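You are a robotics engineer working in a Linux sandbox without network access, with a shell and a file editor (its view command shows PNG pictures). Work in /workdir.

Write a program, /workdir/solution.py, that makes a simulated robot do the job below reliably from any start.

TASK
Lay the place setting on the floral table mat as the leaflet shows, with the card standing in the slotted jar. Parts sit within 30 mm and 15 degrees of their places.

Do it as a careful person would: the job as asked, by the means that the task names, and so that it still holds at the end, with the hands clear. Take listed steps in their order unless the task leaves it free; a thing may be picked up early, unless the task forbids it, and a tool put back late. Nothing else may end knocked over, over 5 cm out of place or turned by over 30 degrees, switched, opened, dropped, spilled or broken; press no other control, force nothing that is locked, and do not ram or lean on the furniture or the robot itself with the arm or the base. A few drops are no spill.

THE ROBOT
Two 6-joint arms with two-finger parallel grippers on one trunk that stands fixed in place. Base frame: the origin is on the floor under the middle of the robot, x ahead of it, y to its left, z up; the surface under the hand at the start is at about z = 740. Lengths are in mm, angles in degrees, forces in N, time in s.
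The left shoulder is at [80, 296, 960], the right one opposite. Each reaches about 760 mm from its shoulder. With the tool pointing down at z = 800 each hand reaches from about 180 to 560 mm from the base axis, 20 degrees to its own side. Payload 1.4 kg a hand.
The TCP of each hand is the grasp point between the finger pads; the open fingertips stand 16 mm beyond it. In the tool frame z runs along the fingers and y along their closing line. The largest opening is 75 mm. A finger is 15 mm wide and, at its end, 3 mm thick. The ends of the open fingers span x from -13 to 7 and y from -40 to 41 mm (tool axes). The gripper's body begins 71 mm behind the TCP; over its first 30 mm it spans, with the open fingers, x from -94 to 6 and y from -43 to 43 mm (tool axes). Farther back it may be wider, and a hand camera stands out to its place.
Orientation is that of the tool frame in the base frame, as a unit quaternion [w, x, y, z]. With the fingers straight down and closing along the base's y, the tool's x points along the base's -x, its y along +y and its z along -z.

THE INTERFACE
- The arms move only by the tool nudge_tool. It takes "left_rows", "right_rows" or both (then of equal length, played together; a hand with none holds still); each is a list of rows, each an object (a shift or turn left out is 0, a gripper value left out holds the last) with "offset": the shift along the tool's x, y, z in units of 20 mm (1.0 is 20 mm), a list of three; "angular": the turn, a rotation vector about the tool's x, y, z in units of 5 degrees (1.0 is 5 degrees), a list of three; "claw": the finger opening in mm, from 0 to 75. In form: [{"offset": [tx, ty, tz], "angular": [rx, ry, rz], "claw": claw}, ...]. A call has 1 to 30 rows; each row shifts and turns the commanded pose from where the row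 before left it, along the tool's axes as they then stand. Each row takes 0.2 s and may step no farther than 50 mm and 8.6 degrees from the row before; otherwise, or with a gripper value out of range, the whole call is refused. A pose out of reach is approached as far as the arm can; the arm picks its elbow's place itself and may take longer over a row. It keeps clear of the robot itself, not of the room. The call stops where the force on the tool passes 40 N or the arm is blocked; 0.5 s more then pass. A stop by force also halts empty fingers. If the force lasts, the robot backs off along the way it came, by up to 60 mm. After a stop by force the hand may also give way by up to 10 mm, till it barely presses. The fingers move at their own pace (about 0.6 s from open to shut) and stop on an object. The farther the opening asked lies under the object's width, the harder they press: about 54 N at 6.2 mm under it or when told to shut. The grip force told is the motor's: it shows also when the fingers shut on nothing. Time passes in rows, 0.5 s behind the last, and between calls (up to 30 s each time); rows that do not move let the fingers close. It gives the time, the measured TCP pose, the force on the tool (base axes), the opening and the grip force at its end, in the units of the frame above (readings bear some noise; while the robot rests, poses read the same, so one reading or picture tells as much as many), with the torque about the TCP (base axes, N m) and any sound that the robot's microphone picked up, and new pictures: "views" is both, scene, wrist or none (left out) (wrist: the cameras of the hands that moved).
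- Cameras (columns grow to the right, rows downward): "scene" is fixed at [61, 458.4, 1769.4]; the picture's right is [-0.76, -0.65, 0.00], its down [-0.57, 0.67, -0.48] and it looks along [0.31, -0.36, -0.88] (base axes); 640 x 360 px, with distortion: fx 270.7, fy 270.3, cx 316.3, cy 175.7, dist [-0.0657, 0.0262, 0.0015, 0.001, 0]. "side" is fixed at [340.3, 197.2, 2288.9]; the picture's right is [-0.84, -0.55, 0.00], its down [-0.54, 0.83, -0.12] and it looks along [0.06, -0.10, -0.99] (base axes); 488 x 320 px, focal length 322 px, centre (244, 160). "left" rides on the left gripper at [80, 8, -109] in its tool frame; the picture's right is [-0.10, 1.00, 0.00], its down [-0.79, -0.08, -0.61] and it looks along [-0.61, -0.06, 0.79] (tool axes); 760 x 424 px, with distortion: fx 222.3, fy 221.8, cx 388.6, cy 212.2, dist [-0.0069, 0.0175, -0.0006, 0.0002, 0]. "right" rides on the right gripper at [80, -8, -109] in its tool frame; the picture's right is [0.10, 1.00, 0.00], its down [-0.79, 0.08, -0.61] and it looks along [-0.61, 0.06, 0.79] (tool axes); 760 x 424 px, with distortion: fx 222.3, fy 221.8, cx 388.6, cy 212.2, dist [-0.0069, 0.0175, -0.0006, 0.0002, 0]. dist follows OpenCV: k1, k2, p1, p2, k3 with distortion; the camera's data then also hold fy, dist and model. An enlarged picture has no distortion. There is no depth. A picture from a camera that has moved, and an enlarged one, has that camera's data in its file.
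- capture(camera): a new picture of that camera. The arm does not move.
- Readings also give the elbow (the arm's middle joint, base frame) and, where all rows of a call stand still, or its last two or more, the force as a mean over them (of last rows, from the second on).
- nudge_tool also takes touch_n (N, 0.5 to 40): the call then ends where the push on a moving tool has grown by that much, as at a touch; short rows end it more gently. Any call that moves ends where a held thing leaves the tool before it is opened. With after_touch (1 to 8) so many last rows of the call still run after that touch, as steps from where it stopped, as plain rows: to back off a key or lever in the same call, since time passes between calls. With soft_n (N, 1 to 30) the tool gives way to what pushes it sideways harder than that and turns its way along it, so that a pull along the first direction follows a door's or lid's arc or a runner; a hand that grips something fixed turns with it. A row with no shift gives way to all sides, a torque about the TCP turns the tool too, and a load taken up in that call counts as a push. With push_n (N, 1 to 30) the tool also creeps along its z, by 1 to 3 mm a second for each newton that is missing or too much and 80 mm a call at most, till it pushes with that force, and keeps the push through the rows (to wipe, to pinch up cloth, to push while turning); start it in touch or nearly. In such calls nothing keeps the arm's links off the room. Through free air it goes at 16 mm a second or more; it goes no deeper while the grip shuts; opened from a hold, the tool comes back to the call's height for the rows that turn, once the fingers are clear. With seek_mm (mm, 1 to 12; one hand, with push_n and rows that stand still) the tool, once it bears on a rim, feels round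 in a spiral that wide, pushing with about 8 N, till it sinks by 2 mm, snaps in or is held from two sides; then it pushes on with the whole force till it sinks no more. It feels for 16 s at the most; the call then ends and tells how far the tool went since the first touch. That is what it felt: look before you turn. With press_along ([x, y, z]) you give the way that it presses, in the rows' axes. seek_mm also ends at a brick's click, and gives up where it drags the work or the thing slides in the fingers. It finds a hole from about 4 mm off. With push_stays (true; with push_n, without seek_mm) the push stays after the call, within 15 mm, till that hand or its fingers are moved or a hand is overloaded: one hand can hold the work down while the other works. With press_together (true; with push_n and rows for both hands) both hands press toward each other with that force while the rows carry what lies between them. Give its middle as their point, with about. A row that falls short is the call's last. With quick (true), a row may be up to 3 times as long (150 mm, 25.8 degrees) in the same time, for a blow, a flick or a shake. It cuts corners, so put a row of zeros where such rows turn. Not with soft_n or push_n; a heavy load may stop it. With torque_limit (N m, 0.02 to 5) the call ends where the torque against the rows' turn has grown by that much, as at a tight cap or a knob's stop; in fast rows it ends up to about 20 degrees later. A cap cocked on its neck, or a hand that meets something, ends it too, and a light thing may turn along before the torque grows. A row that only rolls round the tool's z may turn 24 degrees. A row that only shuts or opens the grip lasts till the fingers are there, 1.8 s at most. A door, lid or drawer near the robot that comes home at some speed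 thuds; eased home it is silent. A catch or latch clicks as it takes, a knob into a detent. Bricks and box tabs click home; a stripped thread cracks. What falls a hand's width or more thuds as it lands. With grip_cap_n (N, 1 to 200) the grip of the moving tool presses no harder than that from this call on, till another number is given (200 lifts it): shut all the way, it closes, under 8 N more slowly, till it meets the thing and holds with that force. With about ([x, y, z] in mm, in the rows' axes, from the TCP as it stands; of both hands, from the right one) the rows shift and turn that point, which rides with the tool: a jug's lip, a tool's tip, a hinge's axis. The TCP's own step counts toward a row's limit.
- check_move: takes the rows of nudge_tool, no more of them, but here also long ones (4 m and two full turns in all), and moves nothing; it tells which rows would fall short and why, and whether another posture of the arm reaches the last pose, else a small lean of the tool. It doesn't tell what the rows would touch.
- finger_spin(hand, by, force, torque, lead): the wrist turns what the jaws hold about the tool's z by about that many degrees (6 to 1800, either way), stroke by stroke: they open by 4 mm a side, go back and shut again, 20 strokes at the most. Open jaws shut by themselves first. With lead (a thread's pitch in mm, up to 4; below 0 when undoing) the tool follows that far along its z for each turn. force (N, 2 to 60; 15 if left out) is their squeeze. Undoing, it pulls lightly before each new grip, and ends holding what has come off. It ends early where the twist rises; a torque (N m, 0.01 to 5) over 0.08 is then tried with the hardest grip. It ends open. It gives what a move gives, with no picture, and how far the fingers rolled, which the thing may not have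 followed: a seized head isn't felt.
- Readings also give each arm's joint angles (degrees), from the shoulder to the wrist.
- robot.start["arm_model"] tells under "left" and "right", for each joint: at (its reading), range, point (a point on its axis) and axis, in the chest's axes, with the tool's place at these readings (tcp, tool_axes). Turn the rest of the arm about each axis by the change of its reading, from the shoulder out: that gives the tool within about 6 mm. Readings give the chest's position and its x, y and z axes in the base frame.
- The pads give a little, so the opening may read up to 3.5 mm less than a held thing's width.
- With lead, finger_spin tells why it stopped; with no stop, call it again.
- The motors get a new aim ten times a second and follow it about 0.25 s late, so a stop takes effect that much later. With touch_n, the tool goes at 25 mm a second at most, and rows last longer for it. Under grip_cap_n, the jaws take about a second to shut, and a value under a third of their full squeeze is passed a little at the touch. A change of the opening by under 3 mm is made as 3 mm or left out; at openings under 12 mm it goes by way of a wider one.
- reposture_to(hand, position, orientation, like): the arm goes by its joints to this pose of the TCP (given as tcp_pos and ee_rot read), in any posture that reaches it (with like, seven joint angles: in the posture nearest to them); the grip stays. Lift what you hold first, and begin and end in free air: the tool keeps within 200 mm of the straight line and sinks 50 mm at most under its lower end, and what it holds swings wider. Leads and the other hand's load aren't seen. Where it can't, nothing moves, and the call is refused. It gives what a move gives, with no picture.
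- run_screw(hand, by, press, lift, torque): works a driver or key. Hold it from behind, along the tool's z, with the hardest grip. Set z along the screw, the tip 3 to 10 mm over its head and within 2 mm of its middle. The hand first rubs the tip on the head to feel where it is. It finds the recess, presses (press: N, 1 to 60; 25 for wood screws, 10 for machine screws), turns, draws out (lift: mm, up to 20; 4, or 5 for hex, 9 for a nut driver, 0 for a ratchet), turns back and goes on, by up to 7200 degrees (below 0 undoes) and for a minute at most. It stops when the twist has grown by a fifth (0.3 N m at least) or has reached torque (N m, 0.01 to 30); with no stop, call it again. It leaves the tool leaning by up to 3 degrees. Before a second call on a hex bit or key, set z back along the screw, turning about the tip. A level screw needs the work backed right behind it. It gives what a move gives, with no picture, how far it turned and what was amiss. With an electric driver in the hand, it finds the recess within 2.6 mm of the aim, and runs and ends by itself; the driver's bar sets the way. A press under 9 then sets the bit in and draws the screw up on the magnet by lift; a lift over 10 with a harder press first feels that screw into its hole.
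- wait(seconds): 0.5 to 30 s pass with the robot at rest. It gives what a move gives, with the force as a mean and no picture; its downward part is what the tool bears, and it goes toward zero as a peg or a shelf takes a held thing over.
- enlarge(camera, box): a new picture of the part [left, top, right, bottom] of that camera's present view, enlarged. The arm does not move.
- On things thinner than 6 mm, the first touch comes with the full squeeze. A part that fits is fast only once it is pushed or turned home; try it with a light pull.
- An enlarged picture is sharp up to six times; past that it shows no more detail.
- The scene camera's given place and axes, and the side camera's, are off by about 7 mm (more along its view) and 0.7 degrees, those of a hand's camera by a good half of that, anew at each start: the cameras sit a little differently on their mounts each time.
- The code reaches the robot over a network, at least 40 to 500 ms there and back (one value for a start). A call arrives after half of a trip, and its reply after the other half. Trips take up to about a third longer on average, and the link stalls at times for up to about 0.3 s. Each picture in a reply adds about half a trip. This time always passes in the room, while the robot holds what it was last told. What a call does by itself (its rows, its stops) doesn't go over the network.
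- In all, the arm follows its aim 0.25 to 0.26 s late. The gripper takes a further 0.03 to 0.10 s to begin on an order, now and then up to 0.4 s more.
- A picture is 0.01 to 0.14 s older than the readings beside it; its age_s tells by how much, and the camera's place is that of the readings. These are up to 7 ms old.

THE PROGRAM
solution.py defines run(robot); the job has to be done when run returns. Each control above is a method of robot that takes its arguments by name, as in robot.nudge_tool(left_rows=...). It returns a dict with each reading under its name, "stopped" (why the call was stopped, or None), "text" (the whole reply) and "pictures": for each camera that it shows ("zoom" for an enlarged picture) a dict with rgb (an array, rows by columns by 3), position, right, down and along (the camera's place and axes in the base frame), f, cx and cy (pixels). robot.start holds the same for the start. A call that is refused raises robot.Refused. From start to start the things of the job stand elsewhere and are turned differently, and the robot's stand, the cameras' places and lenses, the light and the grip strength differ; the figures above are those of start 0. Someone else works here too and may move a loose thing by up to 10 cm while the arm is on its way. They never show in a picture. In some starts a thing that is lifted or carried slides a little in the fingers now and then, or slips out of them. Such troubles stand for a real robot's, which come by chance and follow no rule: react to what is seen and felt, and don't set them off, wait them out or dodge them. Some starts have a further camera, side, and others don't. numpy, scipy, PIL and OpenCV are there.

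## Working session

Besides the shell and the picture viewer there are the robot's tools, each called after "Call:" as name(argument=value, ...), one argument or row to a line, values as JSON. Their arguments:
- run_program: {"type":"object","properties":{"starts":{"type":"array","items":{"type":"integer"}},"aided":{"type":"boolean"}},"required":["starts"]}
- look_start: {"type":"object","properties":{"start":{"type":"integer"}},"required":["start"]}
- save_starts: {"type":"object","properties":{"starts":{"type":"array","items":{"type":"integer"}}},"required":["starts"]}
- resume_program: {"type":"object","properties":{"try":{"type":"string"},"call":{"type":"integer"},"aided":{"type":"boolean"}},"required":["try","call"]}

Start 0 reads:
clock: 0.0
left_tcp_pos: [316.0, 237.8, 1001.6]
left_ee_rot: [0.0, -0.001, 1.0, 0.002]
left_force: [0.3, 0.3, 0.5]
left_torque: [-0.01, 0.01, 0.0]
left_opening: 75.1
left_grip_force: 0.0
left_joint angles: [11.8, 7.7, 0.0, 91.5, 80.9, 90.2, 11.9]
left_elbow: [114.0, 288.8, 1221.9]
right_tcp_pos: [306.1, -300.3, 1001.4]
right_ee_rot: [-0.001, -0.003, 1.0, -0.002]
right_force: [-0.1, -0.4, -0.1]
right_torque: [-0.01, -0.04, -0.01]
right_opening: 75.1
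right_grip_force: 0.0
right_joint angles: [0.1, 4.1, 0.0, 95.5, 80.5, 90.2, -0.1]
right_elbow: [99.1, -300.1, 1222.9]
chest position: [-0.1, -0.3, 959.9]
chest axes: [[1.0, 0.0, 0.0], [0.0, 1.0, 0.0], [0.0, 0.0, 1.0]]
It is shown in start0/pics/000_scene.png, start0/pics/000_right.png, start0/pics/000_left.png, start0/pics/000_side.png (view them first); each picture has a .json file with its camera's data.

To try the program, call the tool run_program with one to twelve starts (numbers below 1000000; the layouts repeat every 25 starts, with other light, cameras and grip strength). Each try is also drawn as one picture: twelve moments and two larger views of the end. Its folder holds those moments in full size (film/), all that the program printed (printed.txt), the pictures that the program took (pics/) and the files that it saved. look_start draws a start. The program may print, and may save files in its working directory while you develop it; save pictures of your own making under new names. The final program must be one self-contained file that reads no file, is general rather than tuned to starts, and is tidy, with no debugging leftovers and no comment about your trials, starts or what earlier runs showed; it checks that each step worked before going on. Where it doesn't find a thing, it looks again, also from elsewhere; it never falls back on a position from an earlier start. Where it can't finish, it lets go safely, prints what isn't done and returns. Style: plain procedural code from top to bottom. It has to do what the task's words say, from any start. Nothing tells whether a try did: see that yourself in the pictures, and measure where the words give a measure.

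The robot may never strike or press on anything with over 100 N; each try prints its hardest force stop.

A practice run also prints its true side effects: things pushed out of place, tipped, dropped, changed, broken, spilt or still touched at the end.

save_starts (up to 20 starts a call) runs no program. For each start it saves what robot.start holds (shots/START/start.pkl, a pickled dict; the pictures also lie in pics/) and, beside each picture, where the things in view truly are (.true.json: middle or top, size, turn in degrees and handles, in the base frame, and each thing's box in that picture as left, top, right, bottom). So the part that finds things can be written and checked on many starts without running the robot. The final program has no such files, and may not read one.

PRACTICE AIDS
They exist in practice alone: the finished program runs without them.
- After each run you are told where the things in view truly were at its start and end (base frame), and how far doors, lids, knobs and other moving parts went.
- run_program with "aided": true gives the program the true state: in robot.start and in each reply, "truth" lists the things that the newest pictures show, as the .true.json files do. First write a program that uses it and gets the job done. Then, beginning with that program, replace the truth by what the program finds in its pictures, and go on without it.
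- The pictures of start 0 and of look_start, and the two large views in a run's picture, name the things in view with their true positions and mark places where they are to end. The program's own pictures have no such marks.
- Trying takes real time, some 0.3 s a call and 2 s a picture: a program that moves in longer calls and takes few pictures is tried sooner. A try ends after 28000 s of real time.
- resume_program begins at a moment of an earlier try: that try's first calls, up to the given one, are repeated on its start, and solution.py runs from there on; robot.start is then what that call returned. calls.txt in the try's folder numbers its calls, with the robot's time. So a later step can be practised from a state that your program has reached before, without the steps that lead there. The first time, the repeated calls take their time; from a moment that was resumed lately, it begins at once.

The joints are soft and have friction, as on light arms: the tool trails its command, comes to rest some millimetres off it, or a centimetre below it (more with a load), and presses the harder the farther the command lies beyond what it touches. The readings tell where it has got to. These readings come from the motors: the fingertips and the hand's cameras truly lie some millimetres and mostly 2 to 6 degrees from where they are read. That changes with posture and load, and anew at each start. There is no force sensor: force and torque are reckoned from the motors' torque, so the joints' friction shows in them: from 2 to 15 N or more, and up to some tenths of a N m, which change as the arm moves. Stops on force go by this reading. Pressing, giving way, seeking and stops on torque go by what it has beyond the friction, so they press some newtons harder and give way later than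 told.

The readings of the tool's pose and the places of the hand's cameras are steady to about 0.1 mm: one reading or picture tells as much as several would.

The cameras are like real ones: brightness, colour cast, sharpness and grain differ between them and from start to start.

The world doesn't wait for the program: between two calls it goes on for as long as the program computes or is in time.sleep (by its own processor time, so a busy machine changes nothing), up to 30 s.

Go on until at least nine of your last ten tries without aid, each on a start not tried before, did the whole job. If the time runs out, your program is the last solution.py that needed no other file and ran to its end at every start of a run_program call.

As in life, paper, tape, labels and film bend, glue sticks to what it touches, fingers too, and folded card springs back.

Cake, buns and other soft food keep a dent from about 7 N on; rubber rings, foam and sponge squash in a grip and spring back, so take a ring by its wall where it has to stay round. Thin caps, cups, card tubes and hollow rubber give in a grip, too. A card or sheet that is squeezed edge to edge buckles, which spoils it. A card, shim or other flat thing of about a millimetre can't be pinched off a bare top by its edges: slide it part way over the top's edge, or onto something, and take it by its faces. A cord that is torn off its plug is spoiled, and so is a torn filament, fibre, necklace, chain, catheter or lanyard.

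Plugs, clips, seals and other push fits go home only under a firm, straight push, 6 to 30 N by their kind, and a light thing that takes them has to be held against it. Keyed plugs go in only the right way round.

```bash
cd /workdir; ls -laR . | head -50; cat start0/pics/*.json; nproc; python3 --version; pip list 2>/dev/null
```

```text
.:
total 16
drwxr-xr-x  4 agent agent 4096 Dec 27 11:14 .
drwxr-xr-x 22 root  root  4096 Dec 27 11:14 ..
drwxr-xr-x  2 agent agent 4096 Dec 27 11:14 pics
drwxr-xr-x  3 agent agent 4096 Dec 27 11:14 start0

./pics:
total 8
drwxr-xr-x 2 agent agent 4096 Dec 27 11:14 .
drwxr-xr-x 4 agent agent 4096 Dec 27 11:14 ..

./start0:
total 12
drwxr-xr-x 3 agent agent 4096 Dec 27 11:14 .
drwxr-xr-x 4 agent agent 4096 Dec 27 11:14 ..
drwxr-xr-x 2 agent agent 4096 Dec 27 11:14 pics

./start0/pics:
total 1552
drwxr-xr-x 2 agent agent   4096 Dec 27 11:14 .
drwxr-xr-x 3 agent agent   4096 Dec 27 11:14 ..
-rw-r--r-- 1 agent agent    274 Jan  1  1970 000_left.json
-rw-r--r-- 1 agent agent 507634 Jan  1  1970 000_left.png
-rw-r--r-- 1 agent agent    276 Jan  1  1970 000_right.json
-rw-r--r-- 1 agent agent 459926 Jan  1  1970 000_right.png
-rw-r--r-- 1 agent agent    272 Jan  1  1970 000_scene.json
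-rw-r--r-- 1 agent agent 328371 Jan  1  1970 000_scene.png
-rw-r--r-- 1 agent agent    197 Jan  1  1970 000_side.json
-rw-r--r-- 1 agent agent 260875 Jan  1  1970 000_side.png
{"position": [236.2, 244.9, 1110.1], "right": [0.0966, 0.9953, 0.0043], "down": [0.7869, -0.079, 0.612], "along": [0.6094, -0.0558, -0.7909], "f": 222.3, "cx": 388.6, "cy": 212.2, "fy": 221.8, "dist": [-0.0069, 0.0175, -0.0006, 0.0002, 0], "model": "radial", "age_s": 0.034}{"position": [226.3, -308.1, 1110.2], "right": [-0.1021, 0.9948, -0.0036], "down": [0.7875, 0.083, 0.6106], "along": [0.6077, 0.0595, -0.7919], "f": 222.3, "cx": 388.6, "cy": 212.2, "fy": 221.8, "dist": [-0.0069, 0.0175, -0.0006, 0.0002, 0], "model": "radial", "age_s": 0.017}{"position": [61.0, 458.4, 1769.4], "right": [-0.7606, -0.6492, 0.0], "down": [-0.5705, 0.6684, -0.4773], "along": [0.3099, -0.363, -0.8787], "f": 270.7, "cx": 316.3, "cy": 175.7, "fy": 270.3, "dist": [-0.0657, 0.0262, 0.0015, 0.001, 0], "model": "radial", "age_s": 0.106}{"position": [340.3, 197.2, 2288.9], "right": [-0.8363, -0.5483, 0.0], "down": [-0.5446, 0.8306, -0.1161], "along": [0.0636, -0.0971, -0.9932], "f": 321.8, "cx": 244.0, "cy": 160.0, "age_s": 0.103}2
Python 3.13.15
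```

View /workdir/start0/pics/000_scene.png

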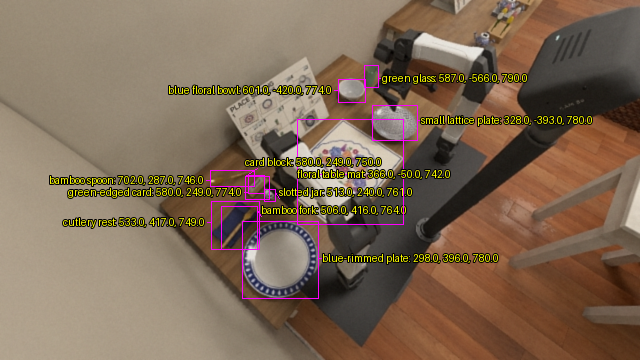

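View /workdir/start0/pics/000_right.png

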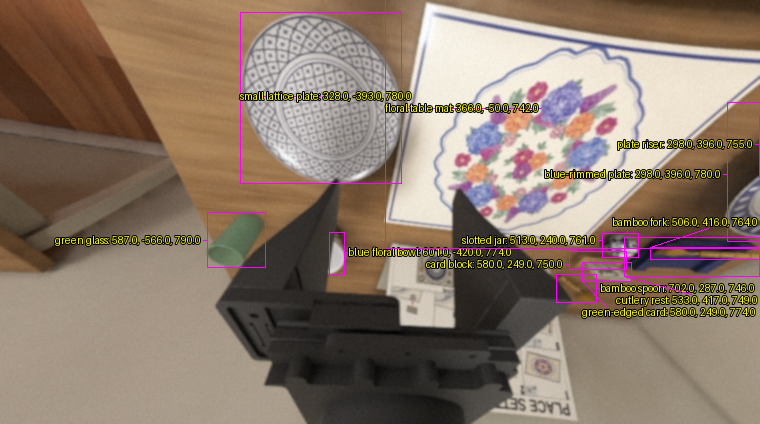

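View /workdir/start0/pics/000_left.png

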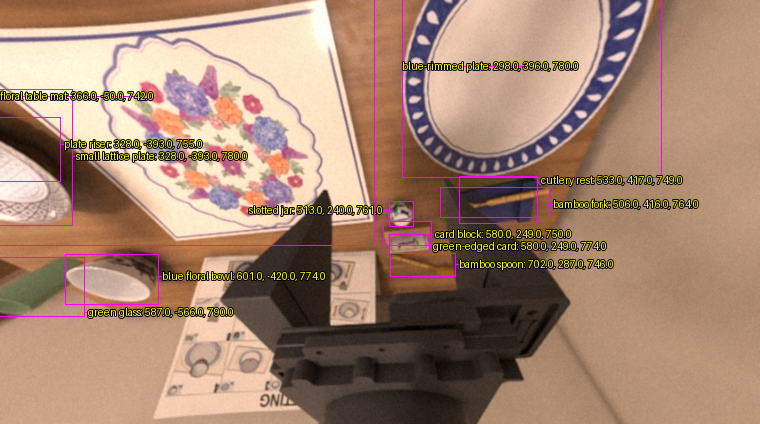

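View /workdir/start0/pics/000_side.png

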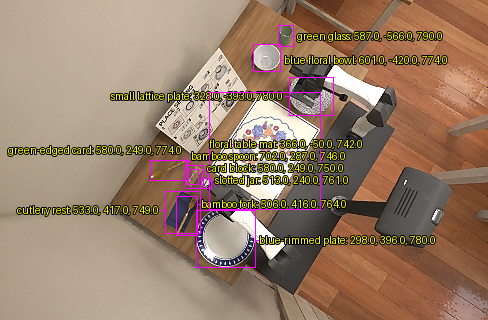

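Call:
save_starts(
  starts=[0,1,2,3,4,5,6,7,8,9,10,11,12],
)

```text
shots/0: start.pkl, pics/000_scene.true.json, pics/000_right.true.json, pics/000_left.true.json, pics/000_side.true.json
shots/1: start.pkl, pics/000_scene.true.json, pics/000_right.true.json, pics/000_left.true.json, pics/000_side.true.json
shots/2: start.pkl, pics/000_scene.true.json, pics/000_right.true.json, pics/000_left.true.json, pics/000_side.true.json
shots/3: start.pkl, pics/000_scene.true.json, pics/000_right.true.json, pics/000_left.true.json, pics/000_side.true.json
shots/4: start.pkl, pics/000_scene.true.json, pics/000_right.true.json, pics/000_left.true.json, pics/000_side.true.json
shots/5: start.pkl, pics/000_scene.true.json, pics/000_right.true.json, pics/000_left.true.json, pics/000_side.true.json
shots/6: start.pkl, pics/000_scene.true.json, pics/000_right.true.json, pics/000_left.true.json, pics/000_side.true.json
shots/7: start.pkl, pics/000_scene.true.json, pics/000_right.true.json, pics/000_left.true.json, pics/000_side.true.json
shots/8: start.pkl, pics/000_scene.true.json, pics/000_right.true.json, pics/000_left.true.json, pics/000_side.true.json
shots/9: start.pkl, pics/000_scene.true.json, pics/000_right.true.json, pics/000_left.true.json, pics/000_side.true.json
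shots/10: start.pkl, pics/000_scene.true.json, pics/000_right.true.json, pics/000_left.true.json, pics/000_side.true.json
shots/11: start.pkl, pics/000_scene.true.json, pics/000_right.true.json, pics/000_left.true.json, pics/000_side.true.json
shots/12: start.pkl, pics/000_scene.true.json, pics/000_right.true.json, pics/000_left.true.json, pics/000_side.true.json
```

Call:
look_start(
  start=1,
)

```text
clock: 0.0
left_tcp_pos: [296.3, 262.1, 952.6]
left_ee_rot: [0.002, 0.001, 1.0, 0.003]
left_force: [0.3, 0.4, 0.0]
left_torque: [-0.01, 0.01, 0.01]
left_opening: 74.9
left_grip_force: 0.1
left_joint angles: [7.9, 2.6, 0.0, 108.2, 69.0, 90.3, 7.8]
left_elbow: [92.1, 295.9, 1223.9]
right_tcp_pos: [321.5, -90.5, 951.5]
right_ee_rot: [0.001, -0.002, 1.0, -0.004]
right_force: [-0.6, 0.6, 0.6]
right_torque: [0.03, 0.0, 0.01]
right_opening: 74.9
right_grip_force: 0.0
right_joint angles: [34.6, 22.1, 0.0, 84.6, 73.5, 90.3, 34.4]
right_elbow: [157.9, -231.9, 1205.1]
chest position: [0.0, 0.2, 960.0]
chest axes: [[1.0, 0.0, 0.0], [0.0, 1.0, 0.0], [0.0, 0.0, 1.0]]
pictures: runs/002_start1/pics/000_scene.png, runs/002_start1/pics/000_right.png, runs/002_start1/pics/000_left.png, runs/002_start1/pics/000_side.png
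```

```bash
cd /workdir; ls -R shots/0; cat shots/0/pics/000_scene.true.json; python3 -c "
import pickle
d=pickle.load(open('shots/0/start.pkl','rb'))
for k,v in d.items():
    if k=='pictures':
        for c,p in v.items(): print(c,{a:(b if a!='rgb' else b.shape) for a,b in p.items()})
    else: print(k,repr(v))
"; python3 -c "import cv2,scipy,numpy,PIL;print(cv2.__version__,scipy.__version__,numpy.__version__,PIL.__version__)"; free -g
```

```text
shots/0:
pics
start.pkl

shots/0/pics:
000_left.json
000_left.png
000_left.true.json
000_right.json
000_right.png
000_right.true.json
000_scene.json
000_scene.png
000_scene.true.json
000_side.json
000_side.png
000_side.true.json
{"time_s": 0.0, "things": [{"name": "blue-rimmed plate", "centre": [298.0, 396.0, 780.0], "size": [270.0, 263.0, 20.0], "yaw": -97.0, "tilt": 0, "foot_top_z": [770.0, 790.0], "box": [242, 221, 318, 298]}, {"name": "small lattice plate", "centre": [328.0, -393.0, 780.0], "size": [210.0, 205.0, 20.0], "yaw": -119.0, "tilt": 0, "foot_top_z": [770.0, 790.0], "box": [372, 105, 417, 140]}, {"name": "blue floral bowl", "centre": [601.0, -420.0, 774.0], "size": [132.0, 132.0, 67.0], "yaw": -172.0, "tilt": 0, "foot_top_z": [740.0, 807.0], "box": [338, 79, 365, 102]}, {"name": "bamboo fork", "centre": [506.0, 416.0, 764.0], "size": [26.0, 195.0, 13.0], "yaw": -172.0, "tilt": 0, "foot_top_z": [758.0, 771.0], "box": [221, 206, 257, 249]}, {"name": "bamboo spoon", "centre": [702.0, 287.0, 746.0], "size": [40.0, 193.0, 13.0], "yaw": -30.0, "tilt": 0, "foot_top_z": [740.0, 753.0], "box": [210, 170, 254, 186]}, {"name": "green glass", "centre": [587.0, -566.0, 790.0], "size": [62.0, 62.0, 100.0], "yaw": 111.0, "tilt": 0, "foot_top_z": [740.0, 840.0], "box": [364, 65, 378, 87]}, {"name": "slotted jar", "centre": [513.0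, 240.0, 761.0], "size": [47.0, 46.0, 43.0], "yaw": -85.0, "tilt": 0, "foot_top_z": [740.0, 783.0], "box": [264, 189, 275, 201]}, {"name": "green-edged card", "centre": [580.0, 249.0, 774.0], "size": [80.0, 1.0, 55.0], "yaw": -88.0, "tilt": 0, "foot_top_z": [747.0, 802.0], "box": [248, 175, 264, 193]}, {"name": "plate riser", "centre": [328.0, -393.0, 755.0], "size": [110.0, 110.0, 30.0], "yaw": -119.0, "tilt": 0, "foot_top_z": [740.0, 770.0]}, {"name": "plate riser", "centre": [298.0, 396.0, 755.0], "size": [130.0, 130.0, 30.0], "yaw": -97.0, "tilt": 0, "foot_top_z": [740.0, 770.0]}, {"name": "floral table mat", "centre": [366.0, -50.0, 742.0], "size": [460.0, 350.0, 5.0], "yaw": -90.0, "tilt": 0, "foot_top_z": [740.0, 745.0], "box": [297, 119, 403, 224]}, {"name": "card block", "centre": [580.0, 249.0, 750.0], "size": [100.0, 40.0, 20.0], "yaw": -88.0, "tilt": 0, "foot_top_z": [740.0, 760.0], "box": [245, 176, 269, 199]}, {"name": "cutlery rest", "centre": [533.0, 417.0, 749.0], "size": [170.0, 100.0, 18.0], "yaw": -82.0, "tilt": 0, "foot_top_z": [740.0, 758.0], "box": [211, 201, 259, 249]}]}stopped None
text 'clock: 0.0\nleft_tcp_pos: [316.0, 237.8, 1001.6]\nleft_ee_rot: [0.0, -0.001, 1.0, 0.002]\nleft_force: [0.3, 0.3, 0.5]\nleft_torque: [-0.01, 0.01, 0.0]\nleft_opening: 75.1\nleft_grip_force: 0.0\nleft_joint angles: [11.8, 7.7, 0.0, 91.5, 80.9, 90.2, 11.9]\nleft_elbow: [114.0, 288.8, 1221.9]\nright_tcp_pos: [306.1, -300.3, 1001.4]\nright_ee_rot: [-0.001, -0.003, 1.0, -0.002]\nright_force: [-0.1, -0.4, -0.1]\nright_torque: [-0.01, -0.04, -0.01]\nright_opening: 75.1\nright_grip_force: 0.0\nright_joint angles: [0.1, 4.1, 0.0, 95.5, 80.5, 90.2, -0.1]\nright_elbow: [99.1, -300.1, 1222.9]\nchest position: [-0.1, -0.3, 959.9]\nchest axes: [[1.0, 0.0, 0.0], [0.0, 1.0, 0.0],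 [0.0, 0.0, 1.0]]'
clock 0.0
left_tcp_pos [316.0, 237.8, 1001.6]
left_ee_rot [0.0, -0.001, 1.0, 0.002]
left_force [0.3, 0.3, 0.5]
left_torque [-0.01, 0.01, 0.0]
left_opening 75.1
left_grip_force 0.0
left_joint angles [11.8, 7.7, 0.0, 91.5, 80.9, 90.2, 11.9]
left_elbow [114.0, 288.8, 1221.9]
right_tcp_pos [306.1, -300.3, 1001.4]
right_ee_rot [-0.001, -0.003, 1.0, -0.002]
right_force [-0.1, -0.4, -0.1]
right_torque [-0.01, -0.04, -0.01]
right_opening 75.1
right_grip_force 0.0
right_joint angles [0.1, 4.1, 0.0, 95.5, 80.5, 90.2, -0.1]
right_elbow [99.1, -300.1, 1222.9]
chest position [-0.1, -0.3, 959.9]
chest axes [[1.0, 0.0, 0.0], [0.0, 1.0, 0.0], [0.0, 0.0, 1.0]]
scene {'position': array([  61. ,  458.4, 1769.4]), 'right': array([-0.7606, -0.6492,  0.    ]), 'down': array([-0.5705,  0.6684, -0.4773]), 'along': array([ 0.3099, -0.363 , -0.8787]), 'f': 270.7, 'cx': 316.3, 'cy': 175.7, 'fy': 270.3, 'dist': array([-0.0657,  0.0262,  0.0015,  0.001 ,  0.    ]), 'model': 'radial', 'age_s': 0.106, 'rgb': (360, 640, 3)}
right {'position': array([ 226.3, -308.1, 1110.2]), 'right': array([-0.1021,  0.9948, -0.0036]), 'down': array([0.7875, 0.083 , 0.6106]), 'along': array([ 0.6077,  0.0595, -0.7919]), 'f': 222.3, 'cx': 388.6, 'cy': 212.2, 'fy': 221.8, 'dist': array([-0.0069,  0.0175, -0.0006,  0.0002,  0.    ]), 'model': 'radial', 'age_s': 0.017, 'rgb': (424, 760, 3)}
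left {'position': array([ 236.2,  244.9, 1110.1]), 'right': array([0.0966, 0.9953, 0.0043]), 'down': array([ 0.7869, -0.079 ,  0.612 ]), 'along': array([ 0.6094, -0.0558, -0.7909]), 'f': 222.3, 'cx': 388.6, 'cy': 212.2, 'fy': 221.8, 'dist': array([-0.0069,  0.0175, -0.0006,  0.0002,  0.    ]), 'model': 'radial', 'age_s': 0.034, 'rgb': (424, 760, 3)}
side {'position': array([ 340.3,  197.2, 2288.9]), 'right': array([-0.8363, -0.5483,  0.    ]), 'down': array([-0.5446,  0.8306, -0.1161]), 'along': array([ 0.0636, -0.0971, -0.9932]), 'f': 321.8, 'cx': 244.0, 'cy': 160.0, 'age_s': 0.103, 'rgb': (320, 488, 3)}
arm_model {'left': {'at': [11.84, 7.67, 0.0, 91.52, 80.89, 90.21, 11.9], 'range': [[-148.0, 173.0], [-88.0, 118.0], [0.0, 0.0], [2.0, 175.0], [-88.0, 88.0], [2.0, 178.0], [-118.0, 118.0]], 'point': [[60.0, 300.0, -40.9], [79.6, 295.9, 0.0], [79.6, 295.9, 0.0], [114.0, 288.6, 261.6], [360.1, 237.1, 281.7], [398.7, 229.0, 207.7], [360.0, 237.2, 172.4]], 'axis': [[0.0, 0.0, -1.0], [0.2052, 0.9787, 0.0], [0.0, 0.0, 0.0], [0.2052, 0.9787, 0.0], [0.2052, 0.9787, 0.0], [0.9787, -0.2052, -0.0013], [0.0005, -0.0039, 1.0]], 'slides': [False, False, False, False, False, False, False], 'tcp': [316.0, 237.7, 41.5], 'tool_axes': [[-1.0, -0.001, 0.0005], [-0.001, 1.0, 0.0039], [-0.0005, 0.0039, -1.0]]}, 'right': {'at': [0.13, 4.11, 0.0, 95.53, 80.49, 90.23, -0.14], 'range': [[-148.0, 173.0], [-88.0, 118.0], [0.0, 0.0], [2.0, 175.0], [-88.0, 88.0], [2.0, 178.0], [-118.0, 118.0]], 'point': [[60.0, -300.0, -40.9], [80.0, -299.9, 0.0], [80.0, -299.9, 0.0], [98.9, -299.9, 263.3], [350.5, -299.3, 281.5], [389.9, -299.3, 207.4], [350.3, -299.5, 172.2]], 'axis': [[0.0, 0.0, 1.0], [-0.0022, 1.0, 0.0], [0.0, 0.0, 0.0], [-0.0022, 1.0, 0.0], [-0.0022, 1.0, 0.0], [-1.0, -0.0022, 0.0022], [-0.0022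, -0.004, -1.0]], 'slides': [False, False, False, False, False, False, False], 'tcp': [306.0, -300.2, 41.3], 'tool_axes': [[-1.0, -0.0046, 0.0022], [-0.0046, 1.0, -0.004], [-0.0022, -0.004, -1.0]]}}
4.12.0 1.16.1 2.3.5 12.3.0
               total        used        free      shared  buff/cache   available
Mem:               3           0           3           0           0           3
Swap:              0           0           0
```

Call:
save_starts(
  starts=[13,14,15,16,17,18,19,20,21,22,23,24],
)

```text
shots/13: start.pkl, pics/000_scene.true.json, pics/000_right.true.json, pics/000_left.true.json, pics/000_side.true.json
shots/14: start.pkl, pics/000_scene.true.json, pics/000_right.true.json, pics/000_left.true.json, pics/000_side.true.json
shots/15: start.pkl, pics/000_scene.true.json, pics/000_right.true.json, pics/000_left.true.json, pics/000_side.true.json
shots/16: start.pkl, pics/000_scene.true.json, pics/000_right.true.json, pics/000_left.true.json, pics/000_side.true.json
shots/17: start.pkl, pics/000_scene.true.json, pics/000_right.true.json, pics/000_left.true.json, pics/000_side.true.json
shots/18: start.pkl, pics/000_scene.true.json, pics/000_right.true.json, pics/000_left.true.json, pics/000_side.true.json
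shots/19: start.pkl, pics/000_scene.true.json, pics/000_right.true.json, pics/000_left.true.json, pics/000_side.true.json
shots/20: start.pkl, pics/000_scene.true.json, pics/000_right.true.json, pics/000_left.true.json, pics/000_side.true.json
shots/21: start.pkl, pics/000_scene.true.json, pics/000_right.true.json, pics/000_left.true.json, pics/000_side.true.json
shots/22: start.pkl, pics/000_scene.true.json, pics/000_right.true.json, pics/000_left.true.json, pics/000_side.true.json
shots/23: start.pkl, pics/000_scene.true.json, pics/000_right.true.json, pics/000_left.true.json, pics/000_side.true.json
shots/24: start.pkl, pics/000_scene.true.json, pics/000_right.true.json, pics/000_left.true.json, pics/000_side.true.json
```

View /workdir/runs/002_start1/pics/000_scene.png

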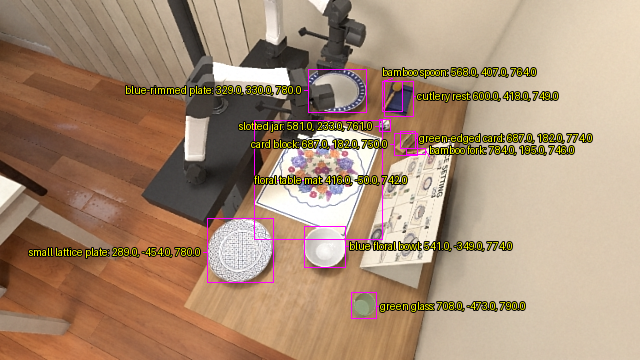

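```bash
cd /workdir; mkdir -p tools view; cat > tools/summ.py <<'E'
import pickle,json,glob,numpy as np
for s in range(25):
    d=pickle.load(open(f'shots/{s}/start.pkl','rb'))
    T={}
    for f in glob.glob(f'shots/{s}/pics/*.true.json'):
        for t in json.load(open(f))['things']:
            T[(t['name'],tuple(t['centre']))]=t
    print('---',s,list(d['pictures']),'scene',d['pictures']['scene']['position'],d['pictures']['scene']['along'],d['pictures']['scene']['f'],d['pictures']['scene']['rgb'].shape,'L',d['left_tcp_pos'],'R',d['right_tcp_pos'],d['chest position'])
    for k in sorted(T):
        t=T[k];print('   ',t['name'],t['centre'],t['size'],t['yaw'],t['foot_top_z'])
E
python3 tools/summ.py > view/summ.txt; head -150 view/summ.txt
```

```text
--- 0 ['scene', 'right', 'left', 'side'] scene [  61.   458.4 1769.4] [ 0.3099 -0.363  -0.8787] 270.7 (360, 640, 3) L [316.0, 237.8, 1001.6] R [306.1, -300.3, 1001.4] [-0.1, -0.3, 959.9]
    bamboo fork [506.0, 416.0, 764.0] [26.0, 195.0, 13.0] -172.0 [758.0, 771.0]
    bamboo spoon [702.0, 287.0, 746.0] [40.0, 193.0, 13.0] -30.0 [740.0, 753.0]
    blue floral bowl [601.0, -420.0, 774.0] [132.0, 132.0, 67.0] -172.0 [740.0, 807.0]
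    blue-rimmed plate [298.0, 396.0, 780.0] [270.0, 263.0, 20.0] -97.0 [770.0, 790.0]
    card block [580.0, 249.0, 750.0] [100.0, 40.0, 20.0] -88.0 [740.0, 760.0]
    cutlery rest [533.0, 417.0, 749.0] [170.0, 100.0, 18.0] -82.0 [740.0, 758.0]
    floral table mat [366.0, -50.0, 742.0] [460.0, 350.0, 5.0] -90.0 [740.0, 745.0]
    green glass [587.0, -566.0, 790.0] [62.0, 62.0, 100.0] 111.0 [740.0, 840.0]
    green-edged card [580.0, 249.0, 774.0] [80.0, 1.0, 55.0] -88.0 [747.0, 802.0]
    plate riser [298.0, 396.0, 755.0] [130.0, 130.0, 30.0] -97.0 [740.0, 770.0]
    plate riser [328.0, -393.0, 755.0] [110.0, 110.0, 30.0] -119.0 [740.0, 770.0]
    slotted jar [513.0, 240.0, 761.0] [47.0, 46.0, 43.0] -85.0 [740.0, 783.0]
    small lattice plate [328.0, -393.0, 780.0] [210.0, 205.0, 20.0] -119.0 [770.0, 790.0]
--- 1 ['scene', 'right', 'left', 'side'] scene [ 635.6 -655.9 1805.7] [-0.1803  0.4673 -0.8655] 317.9 (360, 640, 3) L [296.3, 262.1, 952.6] R [321.5, -90.5, 951.5] [0.0, 0.2, 960.0]
    bamboo fork [784.0, 195.0, 746.0] [26.0, 195.0, 13.0] -57.0 [740.0, 753.0]
    bamboo spoon [568.0, 407.0, 764.0] [40.0, 193.0, 13.0] -8.0 [757.0, 772.0]
    blue floral bowl [541.0, -349.0, 774.0] [132.0, 132.0, 67.0] -22.0 [740.0, 807.0]
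    blue-rimmed plate [329.0, 330.0, 780.0] [270.0, 263.0, 20.0] -61.0 [770.0, 790.0]
    card block [687.0, 182.0, 750.0] [100.0, 40.0, 20.0] -111.0 [740.0, 760.0]
    cutlery rest [600.0, 418.0, 749.0] [170.0, 100.0, 18.0] -88.0 [740.0, 758.0]
    floral table mat [416.0, -50.0, 742.0] [460.0, 350.0, 5.0] -90.0 [740.0, 745.0]
    green glass [708.0, -473.0, 790.0] [62.0, 62.0, 100.0] -43.0 [740.0, 840.0]
    green-edged card [687.0, 182.0, 774.0] [80.0, 1.0, 55.0] -111.0 [747.0, 802.0]
    plate riser [289.0, -454.0, 755.0] [110.0, 110.0, 30.0] -111.0 [740.0, 770.0]
    slotted jar [581.0, 233.0, 761.0] [47.0, 46.0, 43.0] -110.0 [740.0, 783.0]
    small lattice plate [289.0, -454.0, 780.0] [210.0, 205.0, 20.0] -111.0 [770.0, 790.0]
--- 2 ['scene', 'right', 'left', 'side'] scene [  682.7 -1169.7  1706.8] [-0.2106  0.7576 -0.6178] 459.8 (360, 640, 3) L [331.4, 365.3, 952.0] R [398.6, -298.6, 950.5] [-0.1, 0.1, 960.0]
    bamboo fork [522.0, 501.0, 764.0] [26.0, 195.0, 13.0] 180.0 [758.0, 771.0]
    bamboo spoon [642.0, 466.0, 746.0] [40.0, 193.0, 13.0] -175.0 [740.0, 753.0]
    blue floral bowl [588.0, -337.0, 774.0] [132.0, 132.0, 67.0] -107.0 [740.0, 807.0]
    blue-rimmed plate [266.0, 363.0, 780.0] [270.0, 263.0, 20.0] -87.0 [770.0, 790.0]
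    card block [571.0, 299.0, 750.0] [100.0, 40.0, 20.0] -97.0 [740.0, 760.0]
    cutlery rest [549.0, 498.0, 749.0] [170.0, 100.0, 18.0] -90.0 [740.0, 758.0]
    floral table mat [366.0, 0.0, 742.0] [460.0, 350.0, 5.0] -90.0 [740.0, 745.0]
    green glass [498.0, -540.0, 790.0] [62.0, 62.0, 100.0] -154.0 [740.0, 840.0]
    green-edged card [571.0, 299.0, 774.0] [80.0, 1.0, 55.0] -97.0 [747.0, 802.0]
    place setting leaflet [698.0, 16.0, 873.0] [420.0, 193.0, 265.0] -87.0 [740.0, 1005.0]
    plate riser [310.0, -322.0, 755.0] [110.0, 110.0, 30.0] -72.0 [740.0, 770.0]
    slotted jar [485.0, 354.0, 761.0] [47.0, 46.0, 43.0] -58.0 [740.0, 783.0]
    small lattice plate [310.0, -322.0, 780.0] [210.0, 205.0, 20.0] -72.0 [770.0, 790.0]
--- 3 ['scene', 'right', 'left', 'side'] scene [ -70.1  443.4 1822.5] [ 0.4688 -0.2839 -0.8364] 348.8 (360, 640, 3) L [279.4, 182.1, 1008.8] R [270.1, -42.8, 952.9] [-0.1, 0.1, 960.1]
    bamboo fork [504.0, 448.0, 764.0] [26.0, 195.0, 13.0] 175.0 [758.0, 771.0]
    bamboo spoon [637.0, 475.0, 746.0] [40.0, 193.0, 13.0] 147.0 [740.0, 753.0]
    blue floral bowl [653.0, -407.0, 774.0] [132.0, 132.0, 67.0] -132.0 [740.0, 807.0]
    blue-rimmed plate [305.0, 315.0, 780.0] [270.0, 263.0, 20.0] -84.0 [770.0, 790.0]
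    cutlery rest [530.0, 443.0, 749.0] [170.0, 100.0, 18.0] -95.0 [740.0, 758.0]
    floral table mat [416.0, -50.0, 742.0] [460.0, 350.0, 5.0] -90.0 [740.0, 745.0]
    green glass [411.0, -550.0, 790.0] [62.0, 62.0, 100.0] -90.0 [740.0, 840.0]
    green-edged card [645.0, 265.0, 774.0] [80.0, 1.0, 55.0] -55.0 [747.0, 802.0]
    plate riser [278.0, -356.0, 755.0] [110.0, 110.0, 30.0] -87.0 [740.0, 770.0]
    slotted jar [538.0, 280.0, 761.0] [47.0, 46.0, 43.0] -103.0 [740.0, 783.0]
    small lattice plate [278.0, -356.0, 780.0] [210.0, 205.0, 20.0] -87.0 [770.0, 790.0]
--- 4 ['scene', 'right', 'left', 'side'] scene [ -15.5 -833.5 2115.4] [ 0.2095  0.4938 -0.8439] 361.3 (360, 640, 3) L [371.6, 192.8, 951.8] R [393.7, -300.1, 950.9] [-0.2, 0.0, 960.1]
    bamboo fork [543.0, 390.0, 764.0] [26.0, 195.0, 13.0] 180.0 [758.0, 771.0]
    bamboo spoon [691.0, 404.0, 749.0] [40.0, 193.0, 13.0] -70.0 [739.0, 759.0]
    blue floral bowl [493.0, -456.0, 774.0] [132.0, 132.0, 67.0] 166.0 [740.0, 807.0]
    blue-rimmed plate [283.0, 332.0, 780.0] [270.0, 263.0, 20.0] -118.0 [770.0, 790.0]
    card block [539.0, 226.0, 750.0] [100.0, 40.0, 20.0] -96.0 [740.0, 760.0]
    cutlery rest [570.0, 388.0, 749.0] [170.0, 100.0, 18.0] -90.0 [740.0, 758.0]
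    floral table mat [366.0, -100.0, 742.0] [460.0, 350.0, 5.0] -90.0 [740.0, 745.0]
    green glass [366.0, -649.0, 790.0] [62.0, 62.0, 100.0] 102.0 [740.0, 840.0]
    green-edged card [539.0, 226.0, 774.0] [80.0, 1.0, 55.0] -96.0 [747.0, 802.0]
    place setting leaflet [726.0, -93.0, 873.0] [420.0, 193.0, 265.0] -88.0 [740.0, 1005.0]
    slotted jar [675.0, 191.0, 761.0] [47.0, 46.0, 43.0] 176.0 [740.0, 783.0]
    small lattice plate [258.0, -454.0, 780.0] [210.0, 205.0, 20.0] -101.0 [770.0, 790.0]
--- 5 ['scene', 'right', 'left', 'side'] scene [ -568.9 -1055.3  2041.6] [ 0.5497  0.4959 -0.6723] 459.8 (360, 640, 3) L [349.4, 278.2, 952.2] R [399.1, -299.4, 951.9] [0.0, 0.0, 960.1]
    bamboo fork [518.0, 399.0, 764.0] [26.0, 195.0, 13.0] 180.0 [758.0, 771.0]
    bamboo spoon [655.0, 314.0, 746.0] [40.0, 193.0, 13.0] 170.0 [740.0, 753.0]
    blue floral bowl [513.0, -355.0, 774.0] [132.0, 132.0, 67.0] 161.0 [740.0, 807.0]
    blue-rimmed plate [328.0, 353.0, 780.0] [270.0, 263.0, 20.0] -96.0 [770.0, 790.0]
    card block [607.0, 208.0, 750.0] [100.0, 40.0, 20.0] -75.0 [740.0, 760.0]
    cutlery rest [545.0, 396.0, 749.0] [170.0, 100.0, 18.0] -90.0 [740.0, 758.0]
    floral table mat [366.0, -50.0, 742.0] [460.0, 350.0, 5.0] -90.0 [740.0, 745.0]
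    green glass [692.0, -477.0, 790.0] [62.0, 62.0, 100.0] 62.0 [740.0, 840.0]
    green-edged card [607.0, 208.0, 774.0] [80.0, 1.0, 55.0] -75.0 [747.0, 802.0]
    place setting leaflet [721.0, -89.0, 873.0] [420.0, 193.0, 265.0] -89.0 [740.0, 1005.0]
    plate riser [328.0, 353.0, 755.0] [130.0, 130.0, 30.0] -96.0 [740.0, 770.0]
    slotted jar [527.0, 229.0, 761.0] [47.0, 46.0, 43.0] -111.0 [740.0, 783.0]
    small lattice plate [257.0, -419.0, 780.0] [210.0, 205.0, 20.0] -65.0 [770.0, 790.0]
--- 6 ['scene', 'right', 'left', 'side'] scene [ 308.  -833.2 1607.8] [ 0.0756  0.7055 -0.7047] 311.5 (360, 640, 3) L [305.9, 337.1, 975.6] R [310.0, -368.5, 950.2] [-0.0, -0.1, 960.1]
    bamboo fork [589.0, 510.0, 764.0] [26.0, 195.0, 13.0] -164.0 [758.0, 771.0]
    bamboo spoon [660.0, 565.0, 754.0] [40.0, 193.0, 13.0] -173.0 [740.0, 767.0]
    blue floral bowl [497.0, -302.0, 774.0] [132.0, 132.0, 67.0] 177.0 [740.0, 807.0]
    blue-rimmed plate [298.0, 384.0, 780.0] [270.0, 263.0, 20.0] -118.0 [770.0, 790.0]
    card block [658.0, 340.0, 750.0] [100.0, 40.0, 20.0] -85.0 [740.0, 760.0]
    cutlery rest [616.0, 515.0, 749.0] [170.0, 100.0, 18.0] -74.0 [740.0, 758.0]
    floral table mat [366.0, 50.0, 742.0] [460.0, 350.0, 5.0] -90.0 [740.0, 745.0]
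    green glass [349.0, -480.0, 790.0] [62.0, 62.0, 100.0] 44.0 [740.0, 840.0]
    green-edged card [658.0, 340.0, 774.0] [80.0, 1.0, 55.0] -85.0 [747.0, 802.0]
    plate riser [298.0, -300.0, 755.0] [110.0, 110.0, 30.0] -85.0 [740.0, 770.0]
    slotted jar [535.0, 337.0, 761.0] [47.0, 46.0, 43.0] -109.0 [740.0, 783.0]
    small lattice plate [298.0, -300.0, 780.0] [210.0, 205.0, 20.0] -85.0 [770.0, 790.0]
--- 7 ['scene', 'right', 'left', 'side'] scene [ 718.8 -755.2 1535.7] [-0.339   0.6227 -0.7052] 374.5 (360, 640, 3) L [301.6, 253.1, 1018.5] R [302.5, -298.4, 1017.8] [0.1, -0.1, 960.0]
    bamboo fork [570.0, 475.0, 764.0] [26.0, 195.0, 13.0] -176.0 [756.0, 772.0]
    bamboo spoon [687.0, 341.0, 746.0] [40.0, 193.0, 13.0] -6.0 [740.0, 753.0]
    blue floral bowl [512.0, -352.0, 774.0] [132.0, 132.0, 67.0] -98.0 [740.0, 807.0]
    blue-rimmed plate [292.0, 428.0, 780.0] [270.0, 263.0, 20.0] -88.0 [770.0, 790.0]
    card block [604.0, 254.0, 750.0] [100.0, 40.0, 20.0] -110.0 [740.0, 760.0]
    cutlery rest [549.0, 456.0, 749.0] [170.0, 100.0, 18.0] -104.0 [740.0, 758.0]
    floral table mat [366.0, 0.0, 742.0] [460.0, 350.0, 5.0] -90.0 [740.0, 745.0]
    green glass [640.0, -409.0, 790.0] [62.0, 62.0, 100.0] 176.0 [740.0, 840.0]
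    green-edged card [604.0, 254.0, 774.0] [80.0, 1.0, 55.0] -110.0 [747.0, 802.0]
    plate riser [241.0, -366.0, 755.0] [110.0, 110.0, 30.0] -68.0 [740.0, 770.0]
    plate riser [292.0, 428.0, 755.0] [130.0, 130.0, 30.0] -88.0 [740.0, 770.0]
    slotted jar [481.0, 295.0, 761.0] [47.0, 46.0, 43.0] 115.0 [740.0, 783.0]
    small lattice plate [241.0, -366.0, 780.0] [210.0, 205.0, 20.0] -68.0 [770.0, 790.0]
--- 8 ['scene', 'right', 'left', 'side'] scene [-181.9 -680.1 2131.6] [ 0.4227  0.3769 -0.8242] 425.0 (360, 640, 3) L [311.2, 323.6, 1032.1] R [398.0, -300.5, 883.4] [-0.1, -0.0, 960.1]
    bamboo fork [530.0, 515.0, 764.0] [26.0, 195.0, 13.0] 167.0 [758.0, 771.0]
    bamboo spoon [640.0, 504.0, 746.0] [40.0, 193.0, 13.0] -26.0 [740.0, 753.0]
    blue floral bowl [586.0, -365.0, 774.0] [132.0, 132.0, 67.0] -151.0 [740.0, 807.0]
    blue-rimmed plate [273.0, 429.0, 780.0] [270.0, 263.0, 20.0] -62.0 [770.0, 790.0]
    card block [638.0, 271.0, 750.0] [100.0, 40.0, 20.0] -116.0 [740.0, 760.0]
    cutlery rest [556.0, 506.0, 749.0] [170.0, 100.0, 18.0] -103.0 [740.0, 758.0]
    floral table mat [366.0, 0.0, 742.0] [460.0, 350.0, 5.0] -90.0 [740.0, 745.0]
    green glass [601.0, -563.0, 790.0] [62.0, 62.0, 100.0] -73.0 [740.0, 840.0]
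    green-edged card [638.0, 271.0, 774.0] [80.0, 1.0, 55.0] -116.0 [747.0, 802.0]
    place setting leaflet [684.0, -19.0, 873.0] [420.0, 193.0, 265.0] -85.0 [740.0, 1005.0]
    plate riser [297.0, -358.0, 755.0] [110.0, 110.0, 30.0] -83.0 [740.0, 770.0]
    slotted jar [527.0, 277.0, 761.0] [47.0, 46.0, 43.0] -86.0 [740.0, 783.0]
    small lattice plate [297.0, -358.0, 780.0] [210.0, 205.0, 20.0] -83.0 [770.0, 790.0]
--- 9 ['scene', 'right', 'left', 'side'] scene [  680.7 -1173.5  1722.1] [-0.2281  0.747  -0.6245] 459.8 (360, 640, 3) L [215.0, 509.9, 979.5] R [306.2, -300.4, 979.4] [0.2, 0.1, 960.2]
    bamboo fork [648.0, 393.0, 746.0] [26.0, 195.0, 13.0] 177.0 [740.0, 753.0]
    bamboo spoon [559.0, 434.0, 764.0] [40.0, 193.0, 13.0] -179.0 [758.0, 771.0]
    blue floral bowl [520.0, -401.0, 774.0] [132.0, 132.0, 67.0] 39.0 [740.0, 807.0]
    blue-rimmed plate [307.0, 369.0, 780.0] [270.0, 263.0, 20.0] -77.0 [770.0, 790.0]
    cutlery rest [532.0, 430.0, 749.0] [170.0, 100.0, 18.0] -89.0 [740.0, 758.0]
    floral table mat [366.0, -50.0, 742.0] [460.0, 350.0, 5.0] -90.0 [740.0, 745.0]
    green glass [418.0, -568.0, 790.0] [62.0, 62.0, 100.0] -62.0 [740.0, 840.0]
    green-edged card [600.0, 261.0, 774.0] [80.0, 1.0, 55.0] -86.0 [747.0, 802.0]
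    plate riser [247.0, -366.0, 755.0] [110.0, 110.0, 30.0] -87.0 [740.0, 770.0]
    plate riser [307.0, 369.0, 755.0] [130.0, 130.0, 30.0] -77.0 [740.0, 770.0]
    slotted jar [525.0, 226.0, 761.0] [47.0, 46.0, 43.0] -104.0 [740.0, 783.0]
    small lattice plate [247.0, -366.0, 780.0] [210.0, 205.0, 20.0] -87.0 [770.0, 790.0]
--- 10 ['scene', 'right', 'left', 'side'] scene [  79.4 -615.9 1790.3] [ 0.2934  0.451  -0.8429] 263.0 (360, 640, 3) L [271.7, 285.7, 1020.2] R [306.1, -300.0, 1020.0] [-0.1, 0.0, 960.1]
    bamboo fork [456.0, 215.0, 751.0] [26.0, 195.0, 13.0] -100.0 [745.0, 758.0]
    bamboo spoon [601.0, 576.0, 760.0] [40.0, 193.0, 13.0] -57.0 [732.0, 787.0]
    blue floral bowl [537.0, -352.0, 774.0] [132.0, 132.0, 67.0] -95.0 [740.0, 807.0]
    blue-rimmed plate [298.0, 426.0, 780.0] [270.0, 263.0, 20.0] -103.0 [770.0, 790.0]
    card block [554.0, 316.0, 750.0] [100.0, 40.0, 20.0] -123.0 [740.0, 760.0]
    floral table mat [366.0, 0.0, 742.0] [460.0, 350.0, 5.0] -90.0 [740.0, 745.0]
    green glass [552.0, -497.0, 790.0] [62.0, 62.0, 100.0] 9.0 [740.0, 840.0]
    green-edged card [554.0, 316.0, 774.0] [80.0, 1.0, 55.0] -123.0 [747.0, 802.0]
    plate riser [298.0, 426.0, 755.0] [130.0, 130.0, 30.0] -103.0 [740.0, 770.0]
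    plate riser [302.0, -419.0, 755.0] [110.0, 110.0, 30.0] -114.0 [740.0, 770.0]
    slotted jar [682.0, 323.0, 761.0] [47.0, 46.0, 43.0] -124.0 [740.0, 783.0]
    small lattice plate [302.0, -419.0, 780.0] [210.0, 205.0, 20.0] -114.0 [770.0, 790.0]
--- 11 ['scene', 'right', 'left', 'side'] scene [ 614.  -918.8 1979.5] [-0.166   0.5791 -0.7981] 393.4 (360, 640, 3) L [281.6, 276.1, 988.4] R [306.9, -298.4, 988.1] [0.0, -0.2, 959.9]
    bamboo fork [467.0, 517.0, 764.0] [26.0, 195.0, 13.0] 167.0 [758.0, 771.0]
    bamboo spoon [557.0, 512.0, 757.0] [40.0, 193.0, 13.0] 3.0 [740.0, 774.0]
```

```bash
cd /workdir; cat > tools/mont.py <<'E'
import pickle,cv2,numpy as np
for part,rng in enumerate([range(0,9),range(9,18),range(18,25)]):
    ims=[]
    for s in rng:
        d=pickle.load(open(f'shots/{s}/start.pkl','rb'))
        im=d['pictures']['scene']['rgb'][:,:,::-1].copy()
        im=cv2.resize(im,(640,360))
        cv2.putText(im,str(s),(5,25),0,0.9,(0,255,0),2)
        ims.append(im)
    while len(ims)<9: ims.append(np.zeros_like(ims[0]))
    cv2.imwrite(f'view/mont{part}.png',np.vstack([np.hstack(ims[i:i+3]) for i in (0,3,6)]))
E
python3 tools/mont.py
```

```text
(no output)
```

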